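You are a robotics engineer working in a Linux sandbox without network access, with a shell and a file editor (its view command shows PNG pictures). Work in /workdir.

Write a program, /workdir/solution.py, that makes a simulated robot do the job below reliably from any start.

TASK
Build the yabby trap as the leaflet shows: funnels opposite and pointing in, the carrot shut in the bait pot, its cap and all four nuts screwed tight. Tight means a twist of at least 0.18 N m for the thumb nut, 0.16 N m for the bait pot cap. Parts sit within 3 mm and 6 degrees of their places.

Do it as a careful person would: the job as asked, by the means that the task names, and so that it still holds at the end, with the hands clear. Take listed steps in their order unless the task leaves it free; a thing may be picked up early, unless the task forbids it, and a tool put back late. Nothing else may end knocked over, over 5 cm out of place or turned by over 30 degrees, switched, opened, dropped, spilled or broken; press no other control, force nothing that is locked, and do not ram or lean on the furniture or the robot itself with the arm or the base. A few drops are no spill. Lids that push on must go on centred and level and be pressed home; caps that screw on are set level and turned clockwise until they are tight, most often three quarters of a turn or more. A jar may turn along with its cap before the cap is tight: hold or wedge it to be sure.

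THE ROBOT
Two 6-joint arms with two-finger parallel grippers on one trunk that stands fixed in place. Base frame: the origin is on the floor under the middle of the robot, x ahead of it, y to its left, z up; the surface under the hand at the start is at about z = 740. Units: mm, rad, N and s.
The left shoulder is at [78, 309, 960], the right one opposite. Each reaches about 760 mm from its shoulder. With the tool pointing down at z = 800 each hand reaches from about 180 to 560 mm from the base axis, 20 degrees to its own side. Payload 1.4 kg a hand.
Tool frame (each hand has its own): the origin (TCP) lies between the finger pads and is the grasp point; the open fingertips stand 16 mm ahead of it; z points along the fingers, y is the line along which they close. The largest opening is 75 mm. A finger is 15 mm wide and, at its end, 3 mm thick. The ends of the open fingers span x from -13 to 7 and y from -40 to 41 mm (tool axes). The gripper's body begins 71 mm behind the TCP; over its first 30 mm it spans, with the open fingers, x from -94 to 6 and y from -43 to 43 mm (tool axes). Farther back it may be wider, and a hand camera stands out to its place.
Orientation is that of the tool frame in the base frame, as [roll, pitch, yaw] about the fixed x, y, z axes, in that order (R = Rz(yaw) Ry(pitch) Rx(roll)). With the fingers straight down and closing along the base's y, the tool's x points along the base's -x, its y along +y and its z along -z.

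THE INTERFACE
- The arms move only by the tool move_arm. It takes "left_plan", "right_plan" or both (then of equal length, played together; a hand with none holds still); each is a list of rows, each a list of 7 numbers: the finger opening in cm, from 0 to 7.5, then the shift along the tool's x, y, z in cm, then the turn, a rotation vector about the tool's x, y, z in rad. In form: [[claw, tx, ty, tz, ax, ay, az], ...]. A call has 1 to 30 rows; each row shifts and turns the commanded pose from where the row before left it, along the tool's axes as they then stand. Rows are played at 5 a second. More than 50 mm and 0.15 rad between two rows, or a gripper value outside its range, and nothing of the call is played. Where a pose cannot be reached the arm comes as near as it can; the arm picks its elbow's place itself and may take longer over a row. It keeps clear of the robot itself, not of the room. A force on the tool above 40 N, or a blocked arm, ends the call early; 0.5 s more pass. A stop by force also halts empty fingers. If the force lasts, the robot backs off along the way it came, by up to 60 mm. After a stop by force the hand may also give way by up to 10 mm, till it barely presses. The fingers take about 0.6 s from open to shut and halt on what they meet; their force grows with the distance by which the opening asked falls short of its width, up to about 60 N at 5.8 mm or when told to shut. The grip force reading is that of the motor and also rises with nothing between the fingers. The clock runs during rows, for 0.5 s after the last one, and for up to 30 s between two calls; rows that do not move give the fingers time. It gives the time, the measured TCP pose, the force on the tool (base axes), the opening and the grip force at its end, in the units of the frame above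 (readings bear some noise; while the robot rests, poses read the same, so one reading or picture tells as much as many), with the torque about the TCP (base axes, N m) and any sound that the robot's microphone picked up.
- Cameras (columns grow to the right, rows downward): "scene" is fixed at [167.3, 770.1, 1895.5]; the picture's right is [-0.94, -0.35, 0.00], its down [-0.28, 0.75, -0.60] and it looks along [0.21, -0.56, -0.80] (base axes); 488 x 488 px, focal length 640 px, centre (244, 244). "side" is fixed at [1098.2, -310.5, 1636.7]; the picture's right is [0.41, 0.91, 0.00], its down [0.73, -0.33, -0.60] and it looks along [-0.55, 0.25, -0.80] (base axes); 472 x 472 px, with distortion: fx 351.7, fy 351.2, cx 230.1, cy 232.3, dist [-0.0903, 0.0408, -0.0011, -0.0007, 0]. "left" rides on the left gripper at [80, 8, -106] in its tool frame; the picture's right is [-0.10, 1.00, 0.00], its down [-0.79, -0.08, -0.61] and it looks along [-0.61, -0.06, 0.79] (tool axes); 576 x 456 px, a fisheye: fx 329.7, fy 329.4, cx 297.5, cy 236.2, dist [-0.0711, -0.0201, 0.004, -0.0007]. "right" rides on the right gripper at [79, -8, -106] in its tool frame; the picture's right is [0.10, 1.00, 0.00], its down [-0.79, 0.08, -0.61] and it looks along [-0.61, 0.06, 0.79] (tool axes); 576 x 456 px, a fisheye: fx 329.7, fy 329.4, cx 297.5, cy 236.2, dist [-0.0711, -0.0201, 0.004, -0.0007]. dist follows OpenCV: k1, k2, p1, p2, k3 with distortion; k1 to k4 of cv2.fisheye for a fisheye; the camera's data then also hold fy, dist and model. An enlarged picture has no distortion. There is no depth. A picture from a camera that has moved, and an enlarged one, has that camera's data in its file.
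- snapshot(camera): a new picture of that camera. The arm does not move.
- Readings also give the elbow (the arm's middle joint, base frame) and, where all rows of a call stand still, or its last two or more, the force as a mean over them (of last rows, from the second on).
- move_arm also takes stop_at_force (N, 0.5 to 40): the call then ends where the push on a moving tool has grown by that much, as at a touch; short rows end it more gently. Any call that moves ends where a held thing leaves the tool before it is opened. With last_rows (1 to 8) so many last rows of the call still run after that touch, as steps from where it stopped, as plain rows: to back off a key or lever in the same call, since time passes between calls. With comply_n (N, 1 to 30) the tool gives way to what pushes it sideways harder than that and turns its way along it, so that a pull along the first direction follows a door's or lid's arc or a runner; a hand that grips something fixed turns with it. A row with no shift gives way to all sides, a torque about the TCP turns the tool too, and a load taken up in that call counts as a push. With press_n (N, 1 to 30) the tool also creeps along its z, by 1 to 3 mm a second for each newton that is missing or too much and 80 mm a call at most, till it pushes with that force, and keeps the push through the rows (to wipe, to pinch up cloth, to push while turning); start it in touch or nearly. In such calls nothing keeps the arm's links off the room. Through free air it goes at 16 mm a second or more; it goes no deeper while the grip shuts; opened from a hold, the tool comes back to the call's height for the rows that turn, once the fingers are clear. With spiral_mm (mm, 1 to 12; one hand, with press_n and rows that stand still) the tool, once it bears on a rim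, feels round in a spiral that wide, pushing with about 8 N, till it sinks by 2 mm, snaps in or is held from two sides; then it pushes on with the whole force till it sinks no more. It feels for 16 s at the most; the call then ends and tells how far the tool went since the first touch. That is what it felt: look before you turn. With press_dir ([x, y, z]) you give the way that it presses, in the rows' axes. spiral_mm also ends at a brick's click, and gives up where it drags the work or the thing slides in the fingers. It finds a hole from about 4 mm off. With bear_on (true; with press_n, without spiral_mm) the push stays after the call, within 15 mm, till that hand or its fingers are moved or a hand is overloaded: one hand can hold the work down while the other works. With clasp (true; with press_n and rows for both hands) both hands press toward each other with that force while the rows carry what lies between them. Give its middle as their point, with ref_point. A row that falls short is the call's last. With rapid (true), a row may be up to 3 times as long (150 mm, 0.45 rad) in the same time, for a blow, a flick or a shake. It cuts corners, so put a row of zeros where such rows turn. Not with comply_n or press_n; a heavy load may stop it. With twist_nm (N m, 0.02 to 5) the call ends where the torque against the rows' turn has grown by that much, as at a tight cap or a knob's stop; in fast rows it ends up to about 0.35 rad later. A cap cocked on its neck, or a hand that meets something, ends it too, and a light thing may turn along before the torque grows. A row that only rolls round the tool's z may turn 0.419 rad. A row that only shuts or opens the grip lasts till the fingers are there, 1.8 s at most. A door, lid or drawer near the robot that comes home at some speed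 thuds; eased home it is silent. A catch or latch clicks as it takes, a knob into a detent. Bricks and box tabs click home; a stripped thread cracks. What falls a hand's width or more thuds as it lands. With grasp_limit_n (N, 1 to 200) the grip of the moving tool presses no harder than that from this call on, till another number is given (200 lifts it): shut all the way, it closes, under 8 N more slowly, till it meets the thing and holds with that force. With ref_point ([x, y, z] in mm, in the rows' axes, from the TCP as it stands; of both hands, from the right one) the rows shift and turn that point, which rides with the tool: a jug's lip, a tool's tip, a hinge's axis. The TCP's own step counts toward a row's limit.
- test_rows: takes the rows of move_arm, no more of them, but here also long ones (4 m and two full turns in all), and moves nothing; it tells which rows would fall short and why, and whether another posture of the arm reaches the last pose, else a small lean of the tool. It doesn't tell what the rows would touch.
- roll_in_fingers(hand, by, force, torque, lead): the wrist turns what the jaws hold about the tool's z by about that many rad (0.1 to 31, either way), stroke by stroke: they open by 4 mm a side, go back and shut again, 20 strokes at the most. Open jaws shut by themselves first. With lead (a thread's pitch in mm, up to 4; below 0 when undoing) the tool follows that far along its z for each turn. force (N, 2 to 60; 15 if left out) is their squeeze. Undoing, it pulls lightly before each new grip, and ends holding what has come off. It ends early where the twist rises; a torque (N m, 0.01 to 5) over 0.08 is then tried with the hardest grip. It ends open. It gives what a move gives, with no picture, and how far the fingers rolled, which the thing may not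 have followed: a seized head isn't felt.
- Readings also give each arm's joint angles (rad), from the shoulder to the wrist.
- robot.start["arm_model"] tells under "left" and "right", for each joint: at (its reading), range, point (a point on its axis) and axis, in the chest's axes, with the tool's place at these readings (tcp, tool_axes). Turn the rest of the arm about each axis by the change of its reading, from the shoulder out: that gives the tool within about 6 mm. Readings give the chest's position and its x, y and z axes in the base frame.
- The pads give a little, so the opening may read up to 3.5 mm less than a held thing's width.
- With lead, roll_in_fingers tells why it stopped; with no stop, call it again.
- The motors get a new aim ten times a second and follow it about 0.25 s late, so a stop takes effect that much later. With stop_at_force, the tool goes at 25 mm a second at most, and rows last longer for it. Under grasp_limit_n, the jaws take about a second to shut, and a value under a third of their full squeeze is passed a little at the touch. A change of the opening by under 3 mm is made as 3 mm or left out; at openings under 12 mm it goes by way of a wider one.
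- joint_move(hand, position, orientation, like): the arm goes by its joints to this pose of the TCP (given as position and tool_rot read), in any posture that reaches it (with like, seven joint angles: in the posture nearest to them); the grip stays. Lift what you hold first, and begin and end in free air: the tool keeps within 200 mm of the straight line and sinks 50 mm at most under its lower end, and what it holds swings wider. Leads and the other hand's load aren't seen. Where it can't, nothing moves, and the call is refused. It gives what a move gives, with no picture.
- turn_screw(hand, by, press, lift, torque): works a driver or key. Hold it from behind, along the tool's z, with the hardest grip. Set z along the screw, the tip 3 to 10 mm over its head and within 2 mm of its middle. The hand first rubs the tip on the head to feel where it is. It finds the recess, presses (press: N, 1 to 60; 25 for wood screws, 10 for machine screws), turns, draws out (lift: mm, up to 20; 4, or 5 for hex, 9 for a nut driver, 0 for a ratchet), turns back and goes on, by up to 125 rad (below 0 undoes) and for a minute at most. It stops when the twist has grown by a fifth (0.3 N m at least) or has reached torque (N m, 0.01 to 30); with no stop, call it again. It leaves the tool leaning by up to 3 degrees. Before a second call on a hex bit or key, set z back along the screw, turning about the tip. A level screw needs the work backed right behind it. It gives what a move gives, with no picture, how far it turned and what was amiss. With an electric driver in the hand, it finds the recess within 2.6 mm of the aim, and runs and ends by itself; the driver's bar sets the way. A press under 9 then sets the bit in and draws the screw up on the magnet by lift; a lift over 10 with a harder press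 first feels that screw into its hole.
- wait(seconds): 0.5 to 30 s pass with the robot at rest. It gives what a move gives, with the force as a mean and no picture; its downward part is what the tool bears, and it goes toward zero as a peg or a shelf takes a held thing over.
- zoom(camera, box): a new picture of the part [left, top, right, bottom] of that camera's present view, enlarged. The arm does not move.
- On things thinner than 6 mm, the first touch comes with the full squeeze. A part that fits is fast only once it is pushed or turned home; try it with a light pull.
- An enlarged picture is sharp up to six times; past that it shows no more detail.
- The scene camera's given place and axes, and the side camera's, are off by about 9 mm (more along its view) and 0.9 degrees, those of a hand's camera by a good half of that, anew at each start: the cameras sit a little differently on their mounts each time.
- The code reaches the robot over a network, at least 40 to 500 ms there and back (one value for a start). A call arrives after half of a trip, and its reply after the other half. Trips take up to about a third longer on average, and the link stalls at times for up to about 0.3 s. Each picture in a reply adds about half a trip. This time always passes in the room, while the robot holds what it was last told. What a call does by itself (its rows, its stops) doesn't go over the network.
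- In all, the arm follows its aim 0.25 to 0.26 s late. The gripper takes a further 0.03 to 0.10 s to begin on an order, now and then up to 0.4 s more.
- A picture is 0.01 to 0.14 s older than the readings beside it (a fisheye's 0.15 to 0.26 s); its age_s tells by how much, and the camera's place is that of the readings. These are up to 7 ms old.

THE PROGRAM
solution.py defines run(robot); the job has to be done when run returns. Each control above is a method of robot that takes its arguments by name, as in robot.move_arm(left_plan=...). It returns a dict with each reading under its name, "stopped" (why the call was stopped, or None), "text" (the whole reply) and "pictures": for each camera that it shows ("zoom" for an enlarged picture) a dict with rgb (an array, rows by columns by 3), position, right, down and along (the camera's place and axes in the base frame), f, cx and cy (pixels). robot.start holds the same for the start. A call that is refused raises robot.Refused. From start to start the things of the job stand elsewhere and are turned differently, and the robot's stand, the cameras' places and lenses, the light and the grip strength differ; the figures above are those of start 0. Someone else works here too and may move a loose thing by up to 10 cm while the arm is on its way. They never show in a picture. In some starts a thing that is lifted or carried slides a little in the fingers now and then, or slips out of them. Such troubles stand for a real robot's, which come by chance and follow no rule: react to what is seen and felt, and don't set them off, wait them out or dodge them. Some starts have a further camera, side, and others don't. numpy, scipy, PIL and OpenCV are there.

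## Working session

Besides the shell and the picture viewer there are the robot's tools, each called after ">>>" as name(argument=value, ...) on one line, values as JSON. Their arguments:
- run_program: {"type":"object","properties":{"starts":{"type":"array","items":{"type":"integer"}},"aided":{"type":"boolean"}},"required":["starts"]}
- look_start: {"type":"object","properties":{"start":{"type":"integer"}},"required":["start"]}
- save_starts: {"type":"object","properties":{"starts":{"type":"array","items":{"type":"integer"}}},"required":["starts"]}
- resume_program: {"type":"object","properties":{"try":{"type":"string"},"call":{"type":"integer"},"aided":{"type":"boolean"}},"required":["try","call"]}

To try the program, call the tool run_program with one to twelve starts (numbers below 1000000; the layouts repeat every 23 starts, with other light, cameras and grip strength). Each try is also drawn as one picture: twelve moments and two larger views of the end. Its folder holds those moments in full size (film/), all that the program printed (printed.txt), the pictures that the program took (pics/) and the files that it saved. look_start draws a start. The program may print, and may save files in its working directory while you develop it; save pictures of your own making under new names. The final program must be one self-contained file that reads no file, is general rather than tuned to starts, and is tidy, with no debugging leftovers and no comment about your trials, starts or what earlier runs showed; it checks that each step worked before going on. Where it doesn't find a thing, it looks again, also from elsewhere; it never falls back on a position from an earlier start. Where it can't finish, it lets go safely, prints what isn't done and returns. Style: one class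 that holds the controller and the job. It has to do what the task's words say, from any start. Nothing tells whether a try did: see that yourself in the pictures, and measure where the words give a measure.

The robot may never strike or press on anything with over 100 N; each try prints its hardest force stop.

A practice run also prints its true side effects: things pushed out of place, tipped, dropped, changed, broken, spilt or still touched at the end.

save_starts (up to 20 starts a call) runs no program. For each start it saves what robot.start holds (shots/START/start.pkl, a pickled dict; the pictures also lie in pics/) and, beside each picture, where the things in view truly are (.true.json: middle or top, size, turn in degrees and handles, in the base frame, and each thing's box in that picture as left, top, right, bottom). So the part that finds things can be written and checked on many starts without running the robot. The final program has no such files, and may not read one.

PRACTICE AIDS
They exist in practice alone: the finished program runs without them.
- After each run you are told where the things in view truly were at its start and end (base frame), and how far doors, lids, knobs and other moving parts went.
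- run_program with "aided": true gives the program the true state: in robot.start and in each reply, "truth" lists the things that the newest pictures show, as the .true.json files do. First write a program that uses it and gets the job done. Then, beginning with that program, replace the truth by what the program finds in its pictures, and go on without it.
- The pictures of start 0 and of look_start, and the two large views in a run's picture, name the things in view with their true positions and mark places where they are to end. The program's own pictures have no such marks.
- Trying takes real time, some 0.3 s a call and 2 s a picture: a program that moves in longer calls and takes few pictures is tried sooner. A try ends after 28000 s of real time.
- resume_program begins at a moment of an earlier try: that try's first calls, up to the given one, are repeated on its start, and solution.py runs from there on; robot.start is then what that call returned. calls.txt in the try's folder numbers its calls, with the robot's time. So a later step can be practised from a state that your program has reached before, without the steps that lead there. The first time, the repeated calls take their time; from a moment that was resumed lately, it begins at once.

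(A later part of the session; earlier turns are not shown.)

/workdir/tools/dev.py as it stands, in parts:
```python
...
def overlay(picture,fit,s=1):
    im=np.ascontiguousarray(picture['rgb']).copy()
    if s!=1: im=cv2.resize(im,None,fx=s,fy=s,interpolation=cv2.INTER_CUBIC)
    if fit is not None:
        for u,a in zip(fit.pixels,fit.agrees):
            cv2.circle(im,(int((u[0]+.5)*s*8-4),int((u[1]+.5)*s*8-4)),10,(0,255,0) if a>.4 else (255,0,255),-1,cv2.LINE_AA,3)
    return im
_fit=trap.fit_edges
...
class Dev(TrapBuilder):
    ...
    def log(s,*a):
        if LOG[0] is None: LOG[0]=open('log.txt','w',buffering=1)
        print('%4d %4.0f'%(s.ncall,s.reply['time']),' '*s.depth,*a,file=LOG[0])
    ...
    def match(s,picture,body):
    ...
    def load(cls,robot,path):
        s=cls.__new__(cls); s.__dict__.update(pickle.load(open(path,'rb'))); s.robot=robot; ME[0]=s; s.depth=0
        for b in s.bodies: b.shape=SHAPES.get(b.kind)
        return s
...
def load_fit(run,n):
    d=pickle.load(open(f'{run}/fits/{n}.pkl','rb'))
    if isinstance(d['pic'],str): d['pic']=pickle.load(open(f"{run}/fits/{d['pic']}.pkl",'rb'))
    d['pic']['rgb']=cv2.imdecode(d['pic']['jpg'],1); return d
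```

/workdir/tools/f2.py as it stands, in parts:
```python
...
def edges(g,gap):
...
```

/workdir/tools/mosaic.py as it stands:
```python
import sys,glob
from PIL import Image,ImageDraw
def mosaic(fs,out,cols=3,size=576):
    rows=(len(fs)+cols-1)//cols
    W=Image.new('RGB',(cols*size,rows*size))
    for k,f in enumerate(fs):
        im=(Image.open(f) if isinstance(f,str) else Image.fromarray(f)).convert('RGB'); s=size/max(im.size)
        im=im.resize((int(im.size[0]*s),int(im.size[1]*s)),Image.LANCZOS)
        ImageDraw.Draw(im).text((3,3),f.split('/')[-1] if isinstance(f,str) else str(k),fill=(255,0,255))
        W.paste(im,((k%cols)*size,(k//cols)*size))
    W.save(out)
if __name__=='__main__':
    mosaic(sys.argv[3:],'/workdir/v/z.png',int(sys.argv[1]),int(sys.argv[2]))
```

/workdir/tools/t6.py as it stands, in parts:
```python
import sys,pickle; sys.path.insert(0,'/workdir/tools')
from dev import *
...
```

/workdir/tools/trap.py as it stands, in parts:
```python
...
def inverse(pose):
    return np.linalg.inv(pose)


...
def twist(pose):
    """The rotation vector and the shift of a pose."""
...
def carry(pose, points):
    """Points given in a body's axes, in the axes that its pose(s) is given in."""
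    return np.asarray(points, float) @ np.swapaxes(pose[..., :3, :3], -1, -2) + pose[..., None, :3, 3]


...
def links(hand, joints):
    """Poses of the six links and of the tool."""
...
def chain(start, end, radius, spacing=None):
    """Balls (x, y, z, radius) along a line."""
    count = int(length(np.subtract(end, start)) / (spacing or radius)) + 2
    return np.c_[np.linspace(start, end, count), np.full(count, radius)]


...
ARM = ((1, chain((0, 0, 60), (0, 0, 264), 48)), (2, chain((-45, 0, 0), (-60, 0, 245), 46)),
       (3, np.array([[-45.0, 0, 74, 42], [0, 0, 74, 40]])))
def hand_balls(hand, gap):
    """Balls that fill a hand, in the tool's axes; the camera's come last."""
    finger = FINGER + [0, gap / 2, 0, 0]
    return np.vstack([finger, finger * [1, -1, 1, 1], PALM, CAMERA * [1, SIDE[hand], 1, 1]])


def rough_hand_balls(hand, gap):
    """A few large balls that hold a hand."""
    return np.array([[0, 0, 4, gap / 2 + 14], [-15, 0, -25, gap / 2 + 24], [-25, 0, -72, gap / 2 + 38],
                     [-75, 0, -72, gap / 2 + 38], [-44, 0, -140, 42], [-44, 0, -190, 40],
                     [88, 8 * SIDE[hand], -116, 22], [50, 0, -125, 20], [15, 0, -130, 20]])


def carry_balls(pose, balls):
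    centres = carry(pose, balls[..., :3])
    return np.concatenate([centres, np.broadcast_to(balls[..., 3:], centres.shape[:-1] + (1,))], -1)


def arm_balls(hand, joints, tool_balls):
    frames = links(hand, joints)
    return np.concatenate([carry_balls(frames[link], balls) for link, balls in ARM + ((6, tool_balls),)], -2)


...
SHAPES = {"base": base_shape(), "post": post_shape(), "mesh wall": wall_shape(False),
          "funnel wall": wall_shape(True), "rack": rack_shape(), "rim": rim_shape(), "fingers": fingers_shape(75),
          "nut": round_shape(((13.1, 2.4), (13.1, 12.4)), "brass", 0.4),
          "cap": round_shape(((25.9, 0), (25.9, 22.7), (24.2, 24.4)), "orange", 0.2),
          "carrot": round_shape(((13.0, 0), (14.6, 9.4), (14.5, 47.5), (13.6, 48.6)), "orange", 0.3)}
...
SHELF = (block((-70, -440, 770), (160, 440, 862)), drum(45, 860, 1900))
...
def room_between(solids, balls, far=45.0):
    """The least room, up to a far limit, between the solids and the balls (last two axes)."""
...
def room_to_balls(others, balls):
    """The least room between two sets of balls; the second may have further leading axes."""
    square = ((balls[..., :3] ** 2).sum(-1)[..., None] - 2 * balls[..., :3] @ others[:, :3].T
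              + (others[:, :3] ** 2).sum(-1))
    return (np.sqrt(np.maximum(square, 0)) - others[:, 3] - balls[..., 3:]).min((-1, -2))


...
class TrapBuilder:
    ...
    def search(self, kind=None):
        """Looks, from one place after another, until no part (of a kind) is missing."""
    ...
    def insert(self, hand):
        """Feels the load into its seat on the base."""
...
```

```bash
cd /workdir; cat > /tmp/an.py <<'E'
import sys,pickle,re,collections; sys.path.insert(0,'/workdir/tools')
from dev import *
D=pickle.load(open('runs/033_start1/tests.pkl','rb'))
print(collections.Counter((d[0],re.sub(r'[-\d.]+','#',d[3].split('(')[1].split(';')[0]) if '(' in d[3] else d[3]) for d in D))
def rooms(q,ql):
    h='right'; f=links(h,q); tool=carry_balls(f[6],hand_balls(h,75)); rough=arm_balls(h,q,rough_hand_balls(h,75))
    own=arm_balls(h,q,hand_balls(h,75))
    col=np.vstack([chain((60,-300,860),(60,-300,960),40)])
    up=carry_balls(f[1],ARM[0][1])
    fore=carry_balls(f[2],ARM[1][1])
    nb=arm_balls('left',ql,rough_hand_balls('left',75))
    return np.array([room_to_balls(col,tool),room_to_balls(up,tool),room_between(SHELF[:1],own,200),room_between(SHELF[1:],own,200),room_to_balls(nb,rough),room_to_balls(fore,tool)])
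ok=[];bad=[]
for ph,path,ql,t in D:
    m=re.search(r'\(row (\d+): ([^;]*)',t); k=int(m.group(1)) if m else 31
    for q in path[1:k]: ok.append(rooms(q,ql))
    if m: bad.append((ph,m.group(2)[-14:],rooms(path[k],ql),path[k]))
ok=np.array(ok); print('ok min',ok.min(0),np.percentile(ok,.2,axis=0))
for b in sorted(bad,key=lambda b:-b[2][:5].min())[:50]: print(b[0],b[1],b[2].round(),b[3])
print(len(bad))
E
python3 /tmp/an.py
```

```text
Counter({(0, 'every row is in reach'): 217, (1, 'every row is in reach'): 74, (2, 'row #: the arm would meet the other arm'): 59, (2, 'every row is in reach'): 47, (0, "row #: the arm would meet the robot's body"): 43, (1, 'row #: the arm would meet the other arm'): 20, (1, "row #: the arm would meet the robot's body"): 16, (2, "row #: the arm would meet the robot's body"): 4})
ok min [  10.6  -17.4   -8.   -46.  -104.4  -29.7] [ 19.9  -5.6   1.   -3.  -69.7 -29.7]
0 e robot's body [ 32.  44.  47. 144. 382. -29.] [ 0.8 -0.9  2.5  1.1  1.7 -0.7]
1 e robot's body [ 30.  45.  51. 198. 202. -30.] [-0.1 -1.   2.6  1.1  1.5 -1.6]
1 e robot's body [ 29.  52.  83. 155. 259. -29.] [-0.4 -0.8  2.6  0.5  1.3 -0.1]
0 e robot's body [ 24.  45.  26. 171. 492. -29.] [-1.4 -0.2  2.6  0.6  1.3  0.1]
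0 e robot's body [ 23.  29.  36. 170. 496. -29.] [-0.6 -0.3  2.5  1.2  1.4  1. ]
0 e robot's body [ 22.  38.  67. 131. 462. -29.] [-0.5 -1.1  2.5  1.2  1.4 -1.5]
1 e robot's body [ 26.  37.  22.  94. 288. -29.] [-0.9 -0.7  2.6  1.1  1.4 -0.8]
0 e robot's body [ 22.  27.  45. 166. 500. -28.] [-0.4 -0.5  2.4  1.3  1.3 -1.2]
1 e robot's body [ 24.  21.  89. 109. 128. -29.] [ 1.1 -0.6  2.3  1.4  1.7 -0.4]
1 e robot's body [ 20.  31.  39. 171. 312. -28.] [-0.4 -0.4  2.5  0.7  1.9  0.2]
1 e robot's body [ 22.  25.  16. 153. 279. -24.] [-0.9 -0.4  2.5  1.3  1.  -1.3]
2 e robot's body [ 14.  37.  80. 115. 150. -29.] [-0.6 -1.   2.7  0.7  1.3 -0.4]
0 e robot's body [ 13.  15.  88.  27. 348. -29.] [-1.4 -0.9  2.5  0.8  1.4  0. ]
0 e robot's body [ 12.  10.  57. 134. 462. -25.] [-0.8 -0.5  2.4  1.   1.  -0.4]
1  the other arm [172.  77.  86. 148.   9. -30.] [0.7 0.3 1.7 1.4 1.6 0.5]
0 e robot's body [  9.  18.  84. 161. 497. -21.] [-0.3 -0.9  2.4  1.1  2.3  0.8]
2  the other arm [ 88.  53. 104. 200.   6. -30.] [ 0.2 -0.4  2.1  1.   1.6 -0.2]
2  the other arm [ 85.  22.  74. 194.   4. -29.] [ 0.4 -0.3  2.2  1.3  1.8 -0.2]
2  the other arm [221. 112. 109. 195.   4. -28.] [0.4 0.1 1.4 1.2 1.9 0.2]
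0 e robot's body [ 15.   3.  89.  77. 414. -27.] [-0.8 -0.9  2.4  0.9  2.   0.2]
2  the other arm [141.  59. 107. 199.   2. -30.] [ 0.3 -0.3  1.8  1.3  1.7  0.2]
1  the other arm [202. 148. 109. 116.   1. -27.] [0.8 0.1 1.7 1.3 2.  1. ]
0 e robot's body [ 26.  45.   0. 155. 439. -29.] [ 0.3 -0.   2.4  1.2  1.8  0.9]
0 e robot's body [114. 107.   0. 139. 328. -26.] [ 0.7  0.2  2.3  1.   1.1 -1.8]
1 e robot's body [ 70.  79.   0. 200. 149. -29.] [ 0.2  0.   2.4  1.   1.3 -0.9]
2  the other arm [ 75. 107.  24. 196.  -0. -28.] [ 0.4 -0.1  2.6  0.2  1.9  0.2]
2  the other arm [205. 167. 109. 200.  -1. -28.] [ 0.1 -0.   1.8  1.1  1.3 -1. ]
1  the other arm [238. 193. 109. 173.  -1. -30.] [ 0.7 -0.1  1.7  0.6  1.7 -0.1]
1 e robot's body [ 39.  61.  -1. 164. 221. -28.] [ 0.2 -0.5  2.7  0.8  1.9  1.1]
1 e robot's body [ 49.  59.  -1. 140. 184. -29.] [ 0.1 -0.6  2.8  0.7  1.3  1. ]
2 e robot's body [ 22.  42.  -1. 197.  88. -29.] [-0.2 -0.2  2.6  1.1  1.4  1. ]
2  the other arm [217. 114. 109. 200.  -1. -30.] [ 0.3 -0.1  1.5  1.4  1.7  0.6]
2  the other arm [116.  47. 106. 200.  -2. -30.] [ 0.3 -0.3  1.9  1.3  1.7  0.2]
1  the other arm [221. 160. 109.  68.  -2. -30.] [0.9 0.1 1.6 1.4 1.5 1.2]
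2  the other arm [141.  94. 108. 200.  -2. -29.] [ 0.3 -0.2  1.9  1.   1.7 -0.2]
0 e robot's body [ 74.  31.  -2.  42. 258. -30.] [ 1.2  0.1  2.2  1.1  1.6 -0.2]
0 e robot's body [ 30.  48.  -2. 200. 488. -26.] [-0.2 -0.1  2.5  1.1  2.   1.2]
0 e robot's body [228. 156.  -2.  83. 144. -29.] [1.1 0.6 1.6 0.9 1.3 0. ]
0 e robot's body [ 62.  13.  -2. 128. 322. -29.] [0.9 0.1 2.2 1.1 1.7 0.2]
0 e robot's body [ 49.  62.  -2.  58. 361. -27.] [ 1.  -0.4  2.6  1.   2.   1.7]
0 e robot's body [ 96.  95.  -2. 200. 537. -28.] [-1.   0.   2.3  1.1  1.3 -1.4]
1 e robot's body [ 90.  94.  -2. 168. 312. -29.] [-0.6 -0.3  2.6  0.7  1.7 -1.3]
1 e robot's body [ 94.  72.  -2.  96.  15. -24.] [0.7 0.2 2.3 0.7 1.  0.2]
1 e robot's body [ 77.  88.  -2. 104.  63. -13.] [ 0.5  0.1  2.4  1.   0.5 -1.3]
0 e robot's body [ 41.  53.  -3.  71. 301. -30.] [ 1.2  0.   2.3  1.2  1.5 -0.9]
0 e robot's body [194. 160.  -3.  49. 253. -29.] [0.9 0.1 2.3 0.6 1.4 1.5]
1  the other arm [251. 205. 108. 173.  -4. -29.] [ 0.7 -0.2  1.8  0.6  1.7 -0.6]
2  the other arm [135.  79. 109. 200.  -4. -30.] [ 0.3 -0.2  1.9  1.1  1.6 -0. ]
0 e robot's body [317. 196.  -4.  70. 153. -30.] [ 1.2  0.7  1.5  0.9  1.7 -1.2]
1 e robot's body [ 79.  97.  -4. 101.  25. -27.] [ 0.8 -0.3  2.7 -0.   1.1 -0.2]
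142
```

```bash
cd /workdir; cat tools/vf.py; python3 tools/vf.py runs/031_start230 3 560 592 599 616 640 646 678
```

```text
from dev import *
from mosaic import mosaic
run=sys.argv[1]; ims=[]
for n in sys.argv[4:]:
    d=load_fit(run,n); im=overlay(d['pic'],d['fit'],1); cv2.putText(im,n+' '+d['kind']+(' %.2f'%d['fit'].match if d['fit'] else ''),(20,20),0,.6,(0,0,255),2); ims.append(im)
mosaic(ims,'/workdir/v/z.png',int(sys.argv[2]),int(sys.argv[3]))
```

View /workdir/v/z.png

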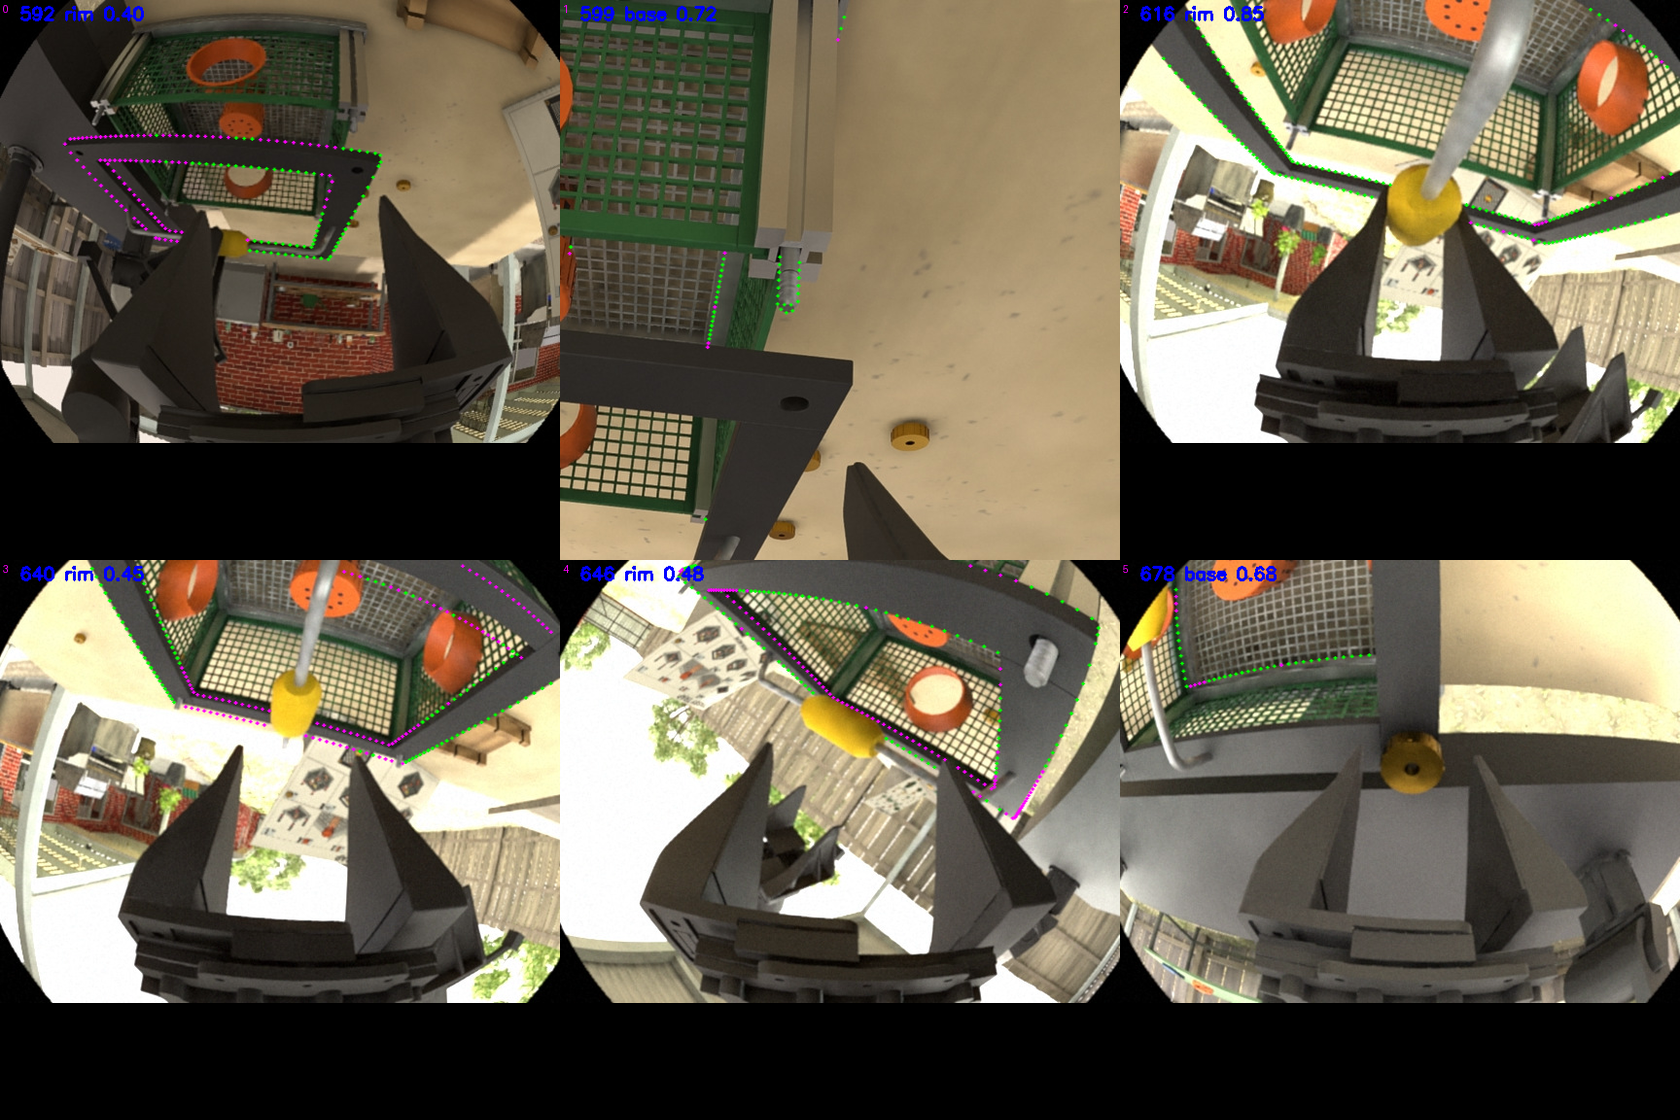

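```bash
cd /workdir; python3 tools/vf.py runs/031_start230 2 900 639 640
```

```text
(no output)
```

View /workdir/v/z.png

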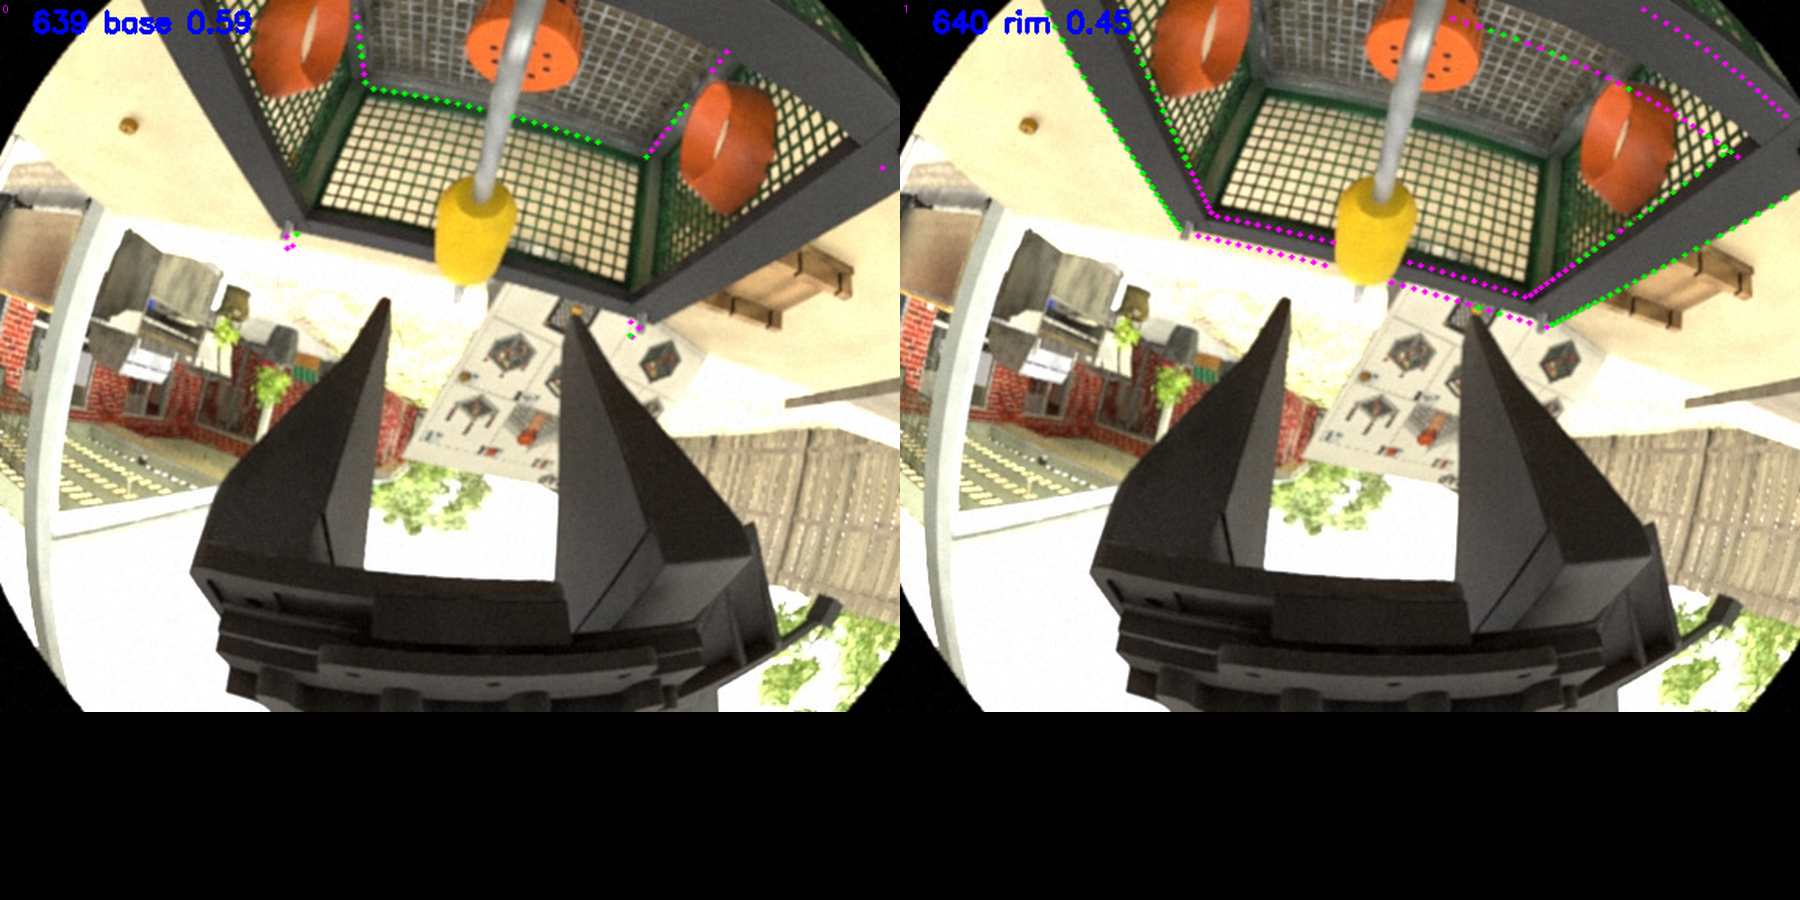

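```bash
cd /workdir; cat > tools/t7.py <<'E'
import sys,re,glob; sys.path.insert(0,'/workdir/tools')
from dev import *
from dev import _fit
run=sys.argv[1]; mode=sys.argv[2]
states=sorted((int(re.search(r's(\d+)\.pkl',f).group(1)),f) for f in glob.glob(run+'/s*.pkl'))
def composite(call,kinds):
    f=[f for n,f in states if n<call]
    if not f: return None
    parts=pickle.load(open(f[-1],'rb'))['parts']; e=[SHAPES['base'].edges]; names=[]
    for p in parts:
        if p.done and p.kind in kinds:
            x=SHAPES[p.kind].edges.copy(); x[:,:2]=carry(p.local,x[:,:2]); x[:,2:4]=x[:,2:4]@p.local[:3,:3].T; e.append(x); names.append(p.kind[0])
    m=copy.copy(SHAPES['base']); m.edges=np.vstack(e); return m,''.join(names)
def t(f): return 'none' if f is None else '%.2f n%3d s%.1f st%4.1f %s'%(f.match,f.points,f.surprise,f.stout,(twist(inverse(d['expected'])@f.pose)*[57,57,57,1,1,1])[2:])
lo,hi=int(sys.argv[3]),int(sys.argv[4])
for l in open(run+'/log.txt'):
    m=re.match(r'\s*(\d+)\s+\d+\s+fit (\d+) (\w+) '+mode,l)
    if not m or not lo<=int(m.group(2))<=hi: continue
    d=load_fit(run,m.group(2))
    if mode=='rim':
        mod=copy.copy(SHAPES['rim']); mod.colour=None; tag=''
    else: mod,tag=composite(int(m.group(1)),('cap','post','mesh wall','funnel wall','rim','nut'))
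    t0=time.time(); f=_fit(d['pic'],mod,d['expected'],d['spread'],d['scenery'])
    print(m.group(2),m.group(3)[0],'F' if 'model' in d['pic'] else 'z',t(d['fit']),'|',t(f),tag,'%.2f'%(time.time()-t0))
E
python3 tools/t7.py runs/031_start230 rim 570 700; python3 tools/t7.py runs/031_start230 base 570 690
```

```text
579 s z 0.99 n108 s0.7 st 0.1 [-0.1  0.7  0.5  0.6] | 0.99 n108 s0.7 st 0.1 [-0.1  0.7  0.4  0.4]  0.01
580 s F 0.96 n 55 s1.4 st 0.3 [-0.1  0.9 -0.2  1.3] | 0.97 n 55 s1.4 st 0.1 [-0.1  0.9 -0.2  1.3]  0.01
589 r F 0.96 n174 s1.7 st-0.2 [0.  0.6 0.1 0.5] | 0.99 n174 s2.2 st 0.5 [0.  0.7 0.2 0.9]  0.15
590 r F 0.93 n163 s1.3 st-0.1 [-0.1  0.1  0.8  0.4] | 0.98 n161 s2.4 st 1.1 [-0.1  0.4  0.8  0.6]  0.15
592 l F 0.40 n169 s0.9 st 0.8 [-0.1  0.1  0.1 -0.4] | 0.68 n170 s1.1 st 0.8 [-0.2  0.3 -0.3 -0.3]  0.17
593 l F 0.40 n169 s0.8 st 0.8 [-0.2  0.1  0.1 -0.4] | 0.68 n169 s1.0 st 0.9 [-0.2  0.3 -0.3 -0.3]  0.11
594 l F 0.40 n169 s0.8 st 0.8 [-0.2  0.2 -0.1 -0.3] | 0.68 n170 s0.9 st 0.9 [-0.2  0.3 -0.4 -0.3]  0.07
596 l z 0.61 n162 s1.9 st 1.6 [-0.1  1.  -0.  -0.8] | 0.74 n159 s2.0 st 1.8 [-0.2  0.5 -0.  -0.9]  0.20
598 l z 0.77 n214 s2.1 st-0.2 [-0.1 -0.7 -1.   1.2] | 0.82 n214 s2.1 st-0.0 [-0.1 -0.7 -1.   1.2]  0.19
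600 l z 0.62 n113 s2.4 st 1.4 [ 0.1  0.1 -0.2 -0.2] | 0.84 n112 s2.4 st 1.6 [ 0.1  0.  -0.2 -0.1]  0.18
602 l z 0.38 n 79 s1.0 st 0.7 [-0.  0. -0. -0.] | 0.69 n 79 s1.2 st 1.2 [-0. -0.  0. -0.]  0.01
604 l F 0.38 n168 s2.1 st 1.7 [-0.1  1.2 -0.1 -0.5] | 0.62 n156 s1.4 st 1.2 [-0.1  0.8 -0.  -0.2]  0.14
605 l F 0.35 n156 s1.6 st 1.5 [-0.1  1.1 -0.2 -0.4] | 0.62 n156 s1.3 st 1.3 [-0.1  0.9 -0.1 -0.2]  0.14
606 l F 0.26 n164 s1.8 st 1.7 [ 3.4  6.5 -0.5 -1.1] | 0.62 n156 s1.3 st 1.2 [-0.   0.9 -0.3 -0.1]  0.07
608 l z 0.49 n147 s1.5 st 1.4 [-0.   0.   0.1 -0. ] | 0.63 n147 s2.5 st 1.9 [-0.   0.1  0.3 -0.1]  0.17
610 l z 0.91 n182 s2.4 st 0.0 [-0.1  0.3  0.4 -0. ] | 0.97 n182 s2.5 st 0.1 [-0.1  0.3  0.5 -0. ]  0.17
612 l z 0.42 n107 s1.7 st 0.5 [ 0.   0.  -0.3 -0.1] | 0.69 n107 s1.7 st 0.8 [ 0.   0.1 -0.2 -0.1]  0.01
614 l z 0.29 n 75 s1.3 st 1.2 [-0. -0. -0. -0.] | 0.60 n 75 s1.5 st 1.5 [-0. -0.  0. -0.]  0.01
616 r F 0.85 n166 s2.5 st-0.6 [-0.  -0.7 -0.2  0.4] | 0.89 n166 s2.4 st 0.6 [-0.  -0.5 -0.3  0.5]  0.01
618 r F 0.86 n167 s1.0 st-0.5 [-0.  -0.1 -0.   0. ] | 0.90 n167 s1.6 st 0.7 [ 0.   0.1 -0.1  0.1]  0.01
620 r z 0.95 n450 s1.3 st 0.7 [-0.  -0.  -0.1  0.1] | 0.96 n450 s1.9 st 1.5 [ 0.  -0.  -0.1  0.1]  0.02
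622 r z 0.93 n386 s3.2 st 1.4 [ 0.   0.  -0.1  0.2] | 0.96 n386 s3.9 st 2.1 [ 0.   0.  -0.1  0.2]  0.02
624 r z 0.89 n381 s2.8 st-0.7 [-0.   0.  -0.   0.2] | 0.91 n381 s2.8 st 0.4 [-0.   0.2 -0.   0.2]  0.02
626 l F 0.33 n162 s0.6 st 0.5 [-0.1 -0.1 -0.1 -0.1] | 0.63 n162 s0.9 st 0.7 [-0.1 -0.2  0.2 -0.2]  0.14
627 l F 0.34 n162 s0.5 st 0.5 [-0.1 -0.1 -0.1 -0.2] | 0.63 n160 s0.9 st 0.7 [-0.1 -0.3  0.3 -0.3]  0.13
628 l F 0.33 n164 s0.4 st 0.4 [-0.1 -0.1 -0.2 -0.2] | 0.62 n165 s4.0 st-0.0 [ 0.   1.1 -6.3  4.1]  0.07
630 l z 0.23 n128 s2.1 st 1.8 [-0.  -0.1  0.2 -0.3] | 0.48 n128 s2.3 st 2.0 [-0.  -0.2  0.3 -0.3]  0.17
632 l z 0.69 n181 s1.8 st-0.0 [-0.  -0.5 -0.1  0.1] | 0.78 n181 s1.8 st-0.1 [-0.  -0.5 -0.1  0.2]  0.17
634 l z 0.41 n136 s0.5 st 0.1 [-0. -0.  0. -0.] | 0.78 n136 s2.0 st 1.2 [ 0.   0.1 -0.  -0.2]  0.01
636 l z 0.13 n 79 s0.7 st 0.7 [-0. -0. -0. -0.] | 0.59 n 79 s1.5 st 1.3 [-0.  -0.1  0.3 -0.2]  0.01
640 r F 0.45 n193 s2.2 st-0.5 [-0.1 -1.2 -0.6  0.6] | 0.52 n197 s2.0 st-0.1 [-0.1 -1.1 -0.5  0.9]  0.16
644 l F 0.32 n169 s2.7 st 2.2 [-0.2 -0.1  0.2 -1.4] | 0.59 n169 s1.6 st 1.1 [-0.  -0.6 -0.2 -0. ]  0.14
646 r F 0.48 n200 s1.9 st 0.0 [ 0.1 -1.  -0.   1.2] | 0.78 n200 s3.3 st 1.1 [-0.1 -1.6 -0.5  1.1]  0.15
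571 l z 0.83 n111 s2.1 st-1.0 [-0.1 -0.   0.2 -0. ] | 0.75 n298 s3.2 st-0.4 [-0.2  0.1 -0.1 -0.1] cppppmmf 0.02
575 l F 0.79 n102 s0.8 st 0.6 [ 0.   0.2 -0.3 -0. ] | 0.65 n288 s1.0 st-0.0 [-0.   0.5 -0.3 -0. ] cppppmmf 0.02
577 s z 0.55 n 96 s2.1 st 0.9 [-0.1 -0.8  0.4  0.8] | 0.68 n260 s1.3 st-0.3 [-0.1 -0.6  0.4  0.1] cppppmmff 0.01
578 s F 0.67 n 41 s1.6 st 0.9 [-0.  -0.8  0.6  1. ] | 0.74 n 86 s1.9 st 0.6 [-0.  -1.1  1.   1.5] cppppmmff 0.01
591 l F 0.59 n104 s1.0 st-0.3 [-0.  -0.9 -0.3  0.1] | 0.65 n344 s2.8 st-0.2 [-0.1 -1.2 -1.  -0.6] cppppmmff 0.02
595 l z 0.90 n 21 s1.1 st-0.4 [ 0.1  0.2 -0.  -0. ] | 0.45 n113 s2.3 st 1.1 [-0.1 -0.1  0.2 -0.5] cppppmmff 0.18
597 l z none | 0.70 n 94 s3.2 st 1.5 [ 0.   0.   0.3 -0.4] cppppmmff 0.01
599 l z 0.72 n 44 s0.6 st-0.0 [ 0.   0.1 -0.   0. ] | 0.56 n307 s3.5 st-1.0 [ 0.   0.1 -0.4  0.1] cppppmmff 0.02
601 l z 0.73 n 65 s1.1 st 0.1 [-0.   0.   0.1 -0.1] | 0.67 n199 s2.8 st 0.9 [-0.1  0.1 -0.5 -0.3] cppppmmff 0.02
603 l F 0.59 n 96 s0.7 st 0.2 [ 0.  -0.2 -0.2  0. ] | 0.63 n330 s1.8 st-0.1 [-0.  -0.2 -0.6 -0.2] cppppmmff 0.02
607 l z 0.96 n 21 s0.7 st-0.4 [ 0.   0.1 -0.  -0. ] | 0.65 n232 s3.4 st 0.2 [-0.1 -0.2  0.5 -0.3] cppppmmff 0.02
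609 l z none | 0.63 n 89 s1.9 st-1.1 [-0.  -0.1  0.1 -0.2] cppppmmff 0.02
611 l z 0.67 n 56 s1.3 st 0.2 [0.  0.2 0.3 0.1] | 0.57 n312 s4.0 st-0.3 [ 0.1  0.3 -0.2  0.1] cppppmmff 0.02
613 l z 0.72 n 61 s1.1 st 0.3 [-0.   0.   0.1 -0. ] | 0.66 n182 s2.9 st 1.0 [-0.1  0.2 -0.3 -0.2] cppppmmff 0.02
615 r F 0.63 n 58 s1.3 st-1.2 [-0.   0.3 -0.2  0.1] | 0.67 n238 s2.9 st-0.7 [-0.2  1.9  0.3 -0.2] cppppmmff 0.02
617 r F 0.65 n 56 s1.4 st-1.3 [ 0.  -0.1 -0.1  0. ] | 0.59 n239 s2.5 st-0.9 [-0.   0.5  0.1 -0. ] cppppmmff 0.02
619 r z 0.85 n 20 s1.9 st-1.4 [ 0.1  0.1 -0.   0. ] | 0.81 n344 s5.7 st-1.0 [-0.1  0.6  0.8 -0.5] cppppmmff 0.02
621 r z 0.75 n 23 s1.8 st-1.2 [ 0.  -0.1  0.  -0. ] | 0.65 n332 s1.2 st 0.6 [ 0.   0.  -0.   0.1] cppppmmff 0.02
623 r z 0.67 n149 s1.2 st-1.2 [ 0. -0. -0. -0.] | 0.62 n409 s1.2 st-0.7 [0.  0.1 0.  0.1] cppppmmff 0.02
625 l F 0.57 n107 s0.7 st-0.0 [-0.1  0.3 -0.   0. ] | 0.60 n258 s1.5 st-0.1 [-0.2  0.1 -0.3 -0.1] cppppmmff 0.02
629 l z none | 0.62 n 81 s4.3 st-1.1 [-0.3 -0.4  0.3 -0.3] cppppmmff 0.18
631 l z 0.90 n  8 s0.8 st-0.3 [0.  0.1 0.  0.1] | 0.79 n 23 s0.3 st 0.1 [0. 0. 0. 0.] cppppmmff 0.19
633 l z 0.76 n 66 s1.9 st 1.1 [ 0.1  0.  -0.1  0.1] | 0.50 n243 s1.4 st-0.3 [ 0.   0.1 -0.2  0. ] cppppmmff 0.02
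635 l z 0.65 n 63 s1.6 st 1.3 [-0.   0.   0.2  0. ] | 0.65 n148 s2.7 st 0.8 [-0.1  0.2 -0.2 -0.2] cppppmmff 0.02
637 r F 0.42 n 55 s1.4 st 0.2 [0.  1.2 0.1 0.4] | 0.56 n125 s1.2 st-0.7 [-0.1  0.7  0.6  0.2] cppppmmff 0.02
638 r F 0.50 n 55 s1.3 st 0.2 [0.1 1.9 0.2 0.5] | 0.52 n 79 s0.8 st 0.4 [-0.2  0.5  0.7  0.1] cppppmmff 0.15
639 r F 0.59 n 48 s1.9 st-0.3 [ 0.  11.1  0.1  0.1] | 0.56 n114 s1.5 st-0.2 [ 0.1 -0.1  0.8  0.7] cppppmmff 0.17
641 l F 0.42 n120 s0.2 st-0.1 [0.  0.1 0.2 0. ] | 0.48 n248 s0.9 st 0.2 [ 0.1 -0.9  0.1 -0. ] cppppmmff 0.02
642 l F 0.44 n116 s0.7 st 0.1 [ 0.  -1.7  0.1  0. ] | 0.53 n187 s1.0 st 0.6 [-0.1 -1.2 -0.2 -0.1] cppppmmff 0.18
643 l F 0.55 n115 s1.8 st-0.3 [ -0.1 -11.1   0.3  -0. ] | 0.59 n173 s1.9 st-0.4 [ -0.1 -11.1   0.1  -0. ] cppppmmff 0.18
645 r F 0.62 n 42 s1.5 st 0.2 [ 0.1  0.1 -0.6 -0.7] | 0.65 n 63 s1.7 st 0.1 [ 0.   0.2 -1.1 -0.2] cppppmmff 0.17
647 s z 0.61 n 62 s2.3 st 0.3 [-0.  -1.4 -0.2  1.3] | 0.73 n197 s2.1 st-0.0 [-0.1 -1.1 -0.   1.4] rcppppmmff 0.02
648 s F 0.63 n 52 s1.7 st 0.9 [ 0.  -0.8  0.7  1.2] | 0.71 n147 s1.1 st 0.2 [ 0.  -0.6  0.6  0.3] rcppppmmff 0.01
659 r F 0.51 n161 s0.9 st 0.1 [ 0.  -0.5 -0.   0.1] | 0.52 n464 s1.7 st 0.0 [-0.1 -0.8  0.5  0.2] rcppppmmff 0.02
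661 r z 0.69 n222 s2.2 st 0.5 [-0.1 -0.2  0.2 -0. ] | 0.65 n606 s4.0 st 0.3 [-0.2 -0.3  0.6 -0. ] rcppppmmff 0.03
663 r F 0.57 n158 s1.3 st-0.3 [-0.1  0.5 -0.7 -0.1] | 0.56 n463 s1.2 st-0.1 [-0.1  0.4 -0.   0.1] rcppppmmff 0.02
665 r z 0.72 n210 s1.8 st-0.5 [-0.  -0.   0.3  0. ] | 0.67 n589 s4.3 st 0.2 [-0.1  0.1  0.8 -0.1] rcppppmmff 0.03
667 r F 0.56 n 43 s1.8 st 0.4 [0.3 0.7 0.8 0.5] | 0.69 n191 s1.7 st 0.6 [ 0.1 -0.   1.2 -0.3] rcppppmmff 0.15
669 r F 0.59 n 44 s1.5 st 0.5 [0.1 0.9 0.8 0.6] | 0.59 n211 s1.8 st 0.2 [-0.1 -0.3  0.8 -0.5] rcppppmmff 0.02
671 r F 0.64 n 44 s1.2 st 0.6 [ 0.1  0.2 -0.3 -0.1] | 0.63 n212 s2.2 st 0.3 [-0.2 -0.9 -0.6 -1. ] rcppppmmff 0.02
673 r F 0.59 n 44 s1.9 st 0.1 [0.3 0.4 1.  0.5] | 0.64 n212 s2.4 st 0.3 [-0.2 -0.7  0.8 -0.6] rcppppmmff 0.02
675 r F 0.60 n 44 s0.6 st 0.2 [ 0.1 -0.1  0.4  0.2] | 0.64 n211 s2.9 st 0.2 [-0.3 -1.2  0.4 -0.6] rcppppmmff 0.02
677 r F 0.47 n 42 s0.7 st 0.2 [-0.   0.5  0.1  0.2] | 0.61 n210 s3.0 st 0.1 [-0.3 -1.1  0.  -1.1] rcppppmmff 0.02
678 r F 0.68 n 42 s4.3 st-0.1 [-0.4  6.3  6.3  1.2] | 0.62 n197 s1.7 st 0.5 [-0.5 -0.7  0.1 -0.8] rcppppmmff 0.17
680 s z 0.55 n 65 s2.8 st 1.7 [-0.1 -0.2 -3.2  0.2] | 0.53 n209 s3.1 st 0.4 [-0.2 -1.3 -3.6  0.4] rcppppmmff 0.02
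681 s F 0.51 n 53 s2.2 st 0.3 [ 0.1 -0.5 -0.8  1. ] | 0.52 n146 s1.4 st-0.5 [ 0.  -0.5 -0.3  0.7] rcppppmmff 0.01
682 l F 0.45 n115 s2.5 st-0.3 [ 0.1 -0.1 -1.9  0.1] | 0.38 n423 s2.8 st-0.3 [ 0.1 -1.6 -1.   0. ] rcppppmmff 0.02
683 r F 0.43 n 54 s1.8 st-0.6 [ 0.  -0.9 -0.6 -0.6] | 0.27 n219 s2.3 st-1.5 [ 0.  -0.   1.3  0.6] rcppppmmff 0.02
684 r F 0.58 n 76 s3.1 st 1.5 [-0.1  0.1 -2.9 -1.4] | 0.41 n352 s2.1 st-0.2 [ 0.1 -0.6  2.1  0.8] rcppppmmff 0.02
685 s z 0.58 n 78 s1.0 st 0.5 [-0.   0.1 -0.5  0.2] | 0.49 n221 s1.3 st 0.0 [-0.1 -0.5 -0.5  0.4] rcppppmmff 0.02
686 s F 0.54 n 53 s1.7 st 0.5 [ 0.  -0.5 -0.2  1. ] | 0.52 n149 s0.8 st-0.3 [ 0.  -0.4  0.1  0.4] rcppppmmff 0.01
687 l F 0.42 n118 s1.6 st-0.2 [ 0.1  0.1 -0.8  0.1] | 0.35 n423 s2.5 st-0.5 [ 0.1 -1.3 -0.3 -0.2] rcppppmmff 0.02
688 r F 0.49 n120 s3.0 st 0.4 [-0.   0.  -2.6 -0.5] | 0.42 n328 s2.8 st-0.2 [-0.1 -0.9 -2.2 -0.2] rcppppmmff 0.02
689 s z 0.57 n 77 s0.7 st 0.5 [-0.  -0.  -0.3  0.2] | 0.48 n221 s1.0 st 0.1 [-0.1 -0.3 -0.3  0.4] rcppppmmff 0.01
690 s F 0.52 n 53 s1.5 st 0.3 [ 0.  -0.5 -0.   0.9] | 0.52 n151 s0.8 st-0.4 [ 0.  -0.3  0.1  0.4] rcppppmmff 0.01
```

```bash
cd /workdir; cat >> tools/t7.py <<'E'
    if len(sys.argv)>5 and m.group(2) in sys.argv[5:]:
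        im=overlay(d['pic'],f,2); ims.append(im)
if ims: mosaic(ims,'/workdir/v/z.png',2,900)
E
sed -i 's/^lo,hi=/from mosaic import mosaic; ims=[]\nlo,hi=/' tools/t7.py; python3 tools/t7.py runs/031_start230 base 591 670 591 599 659 669 >/dev/null
```

```text
(no output)
```

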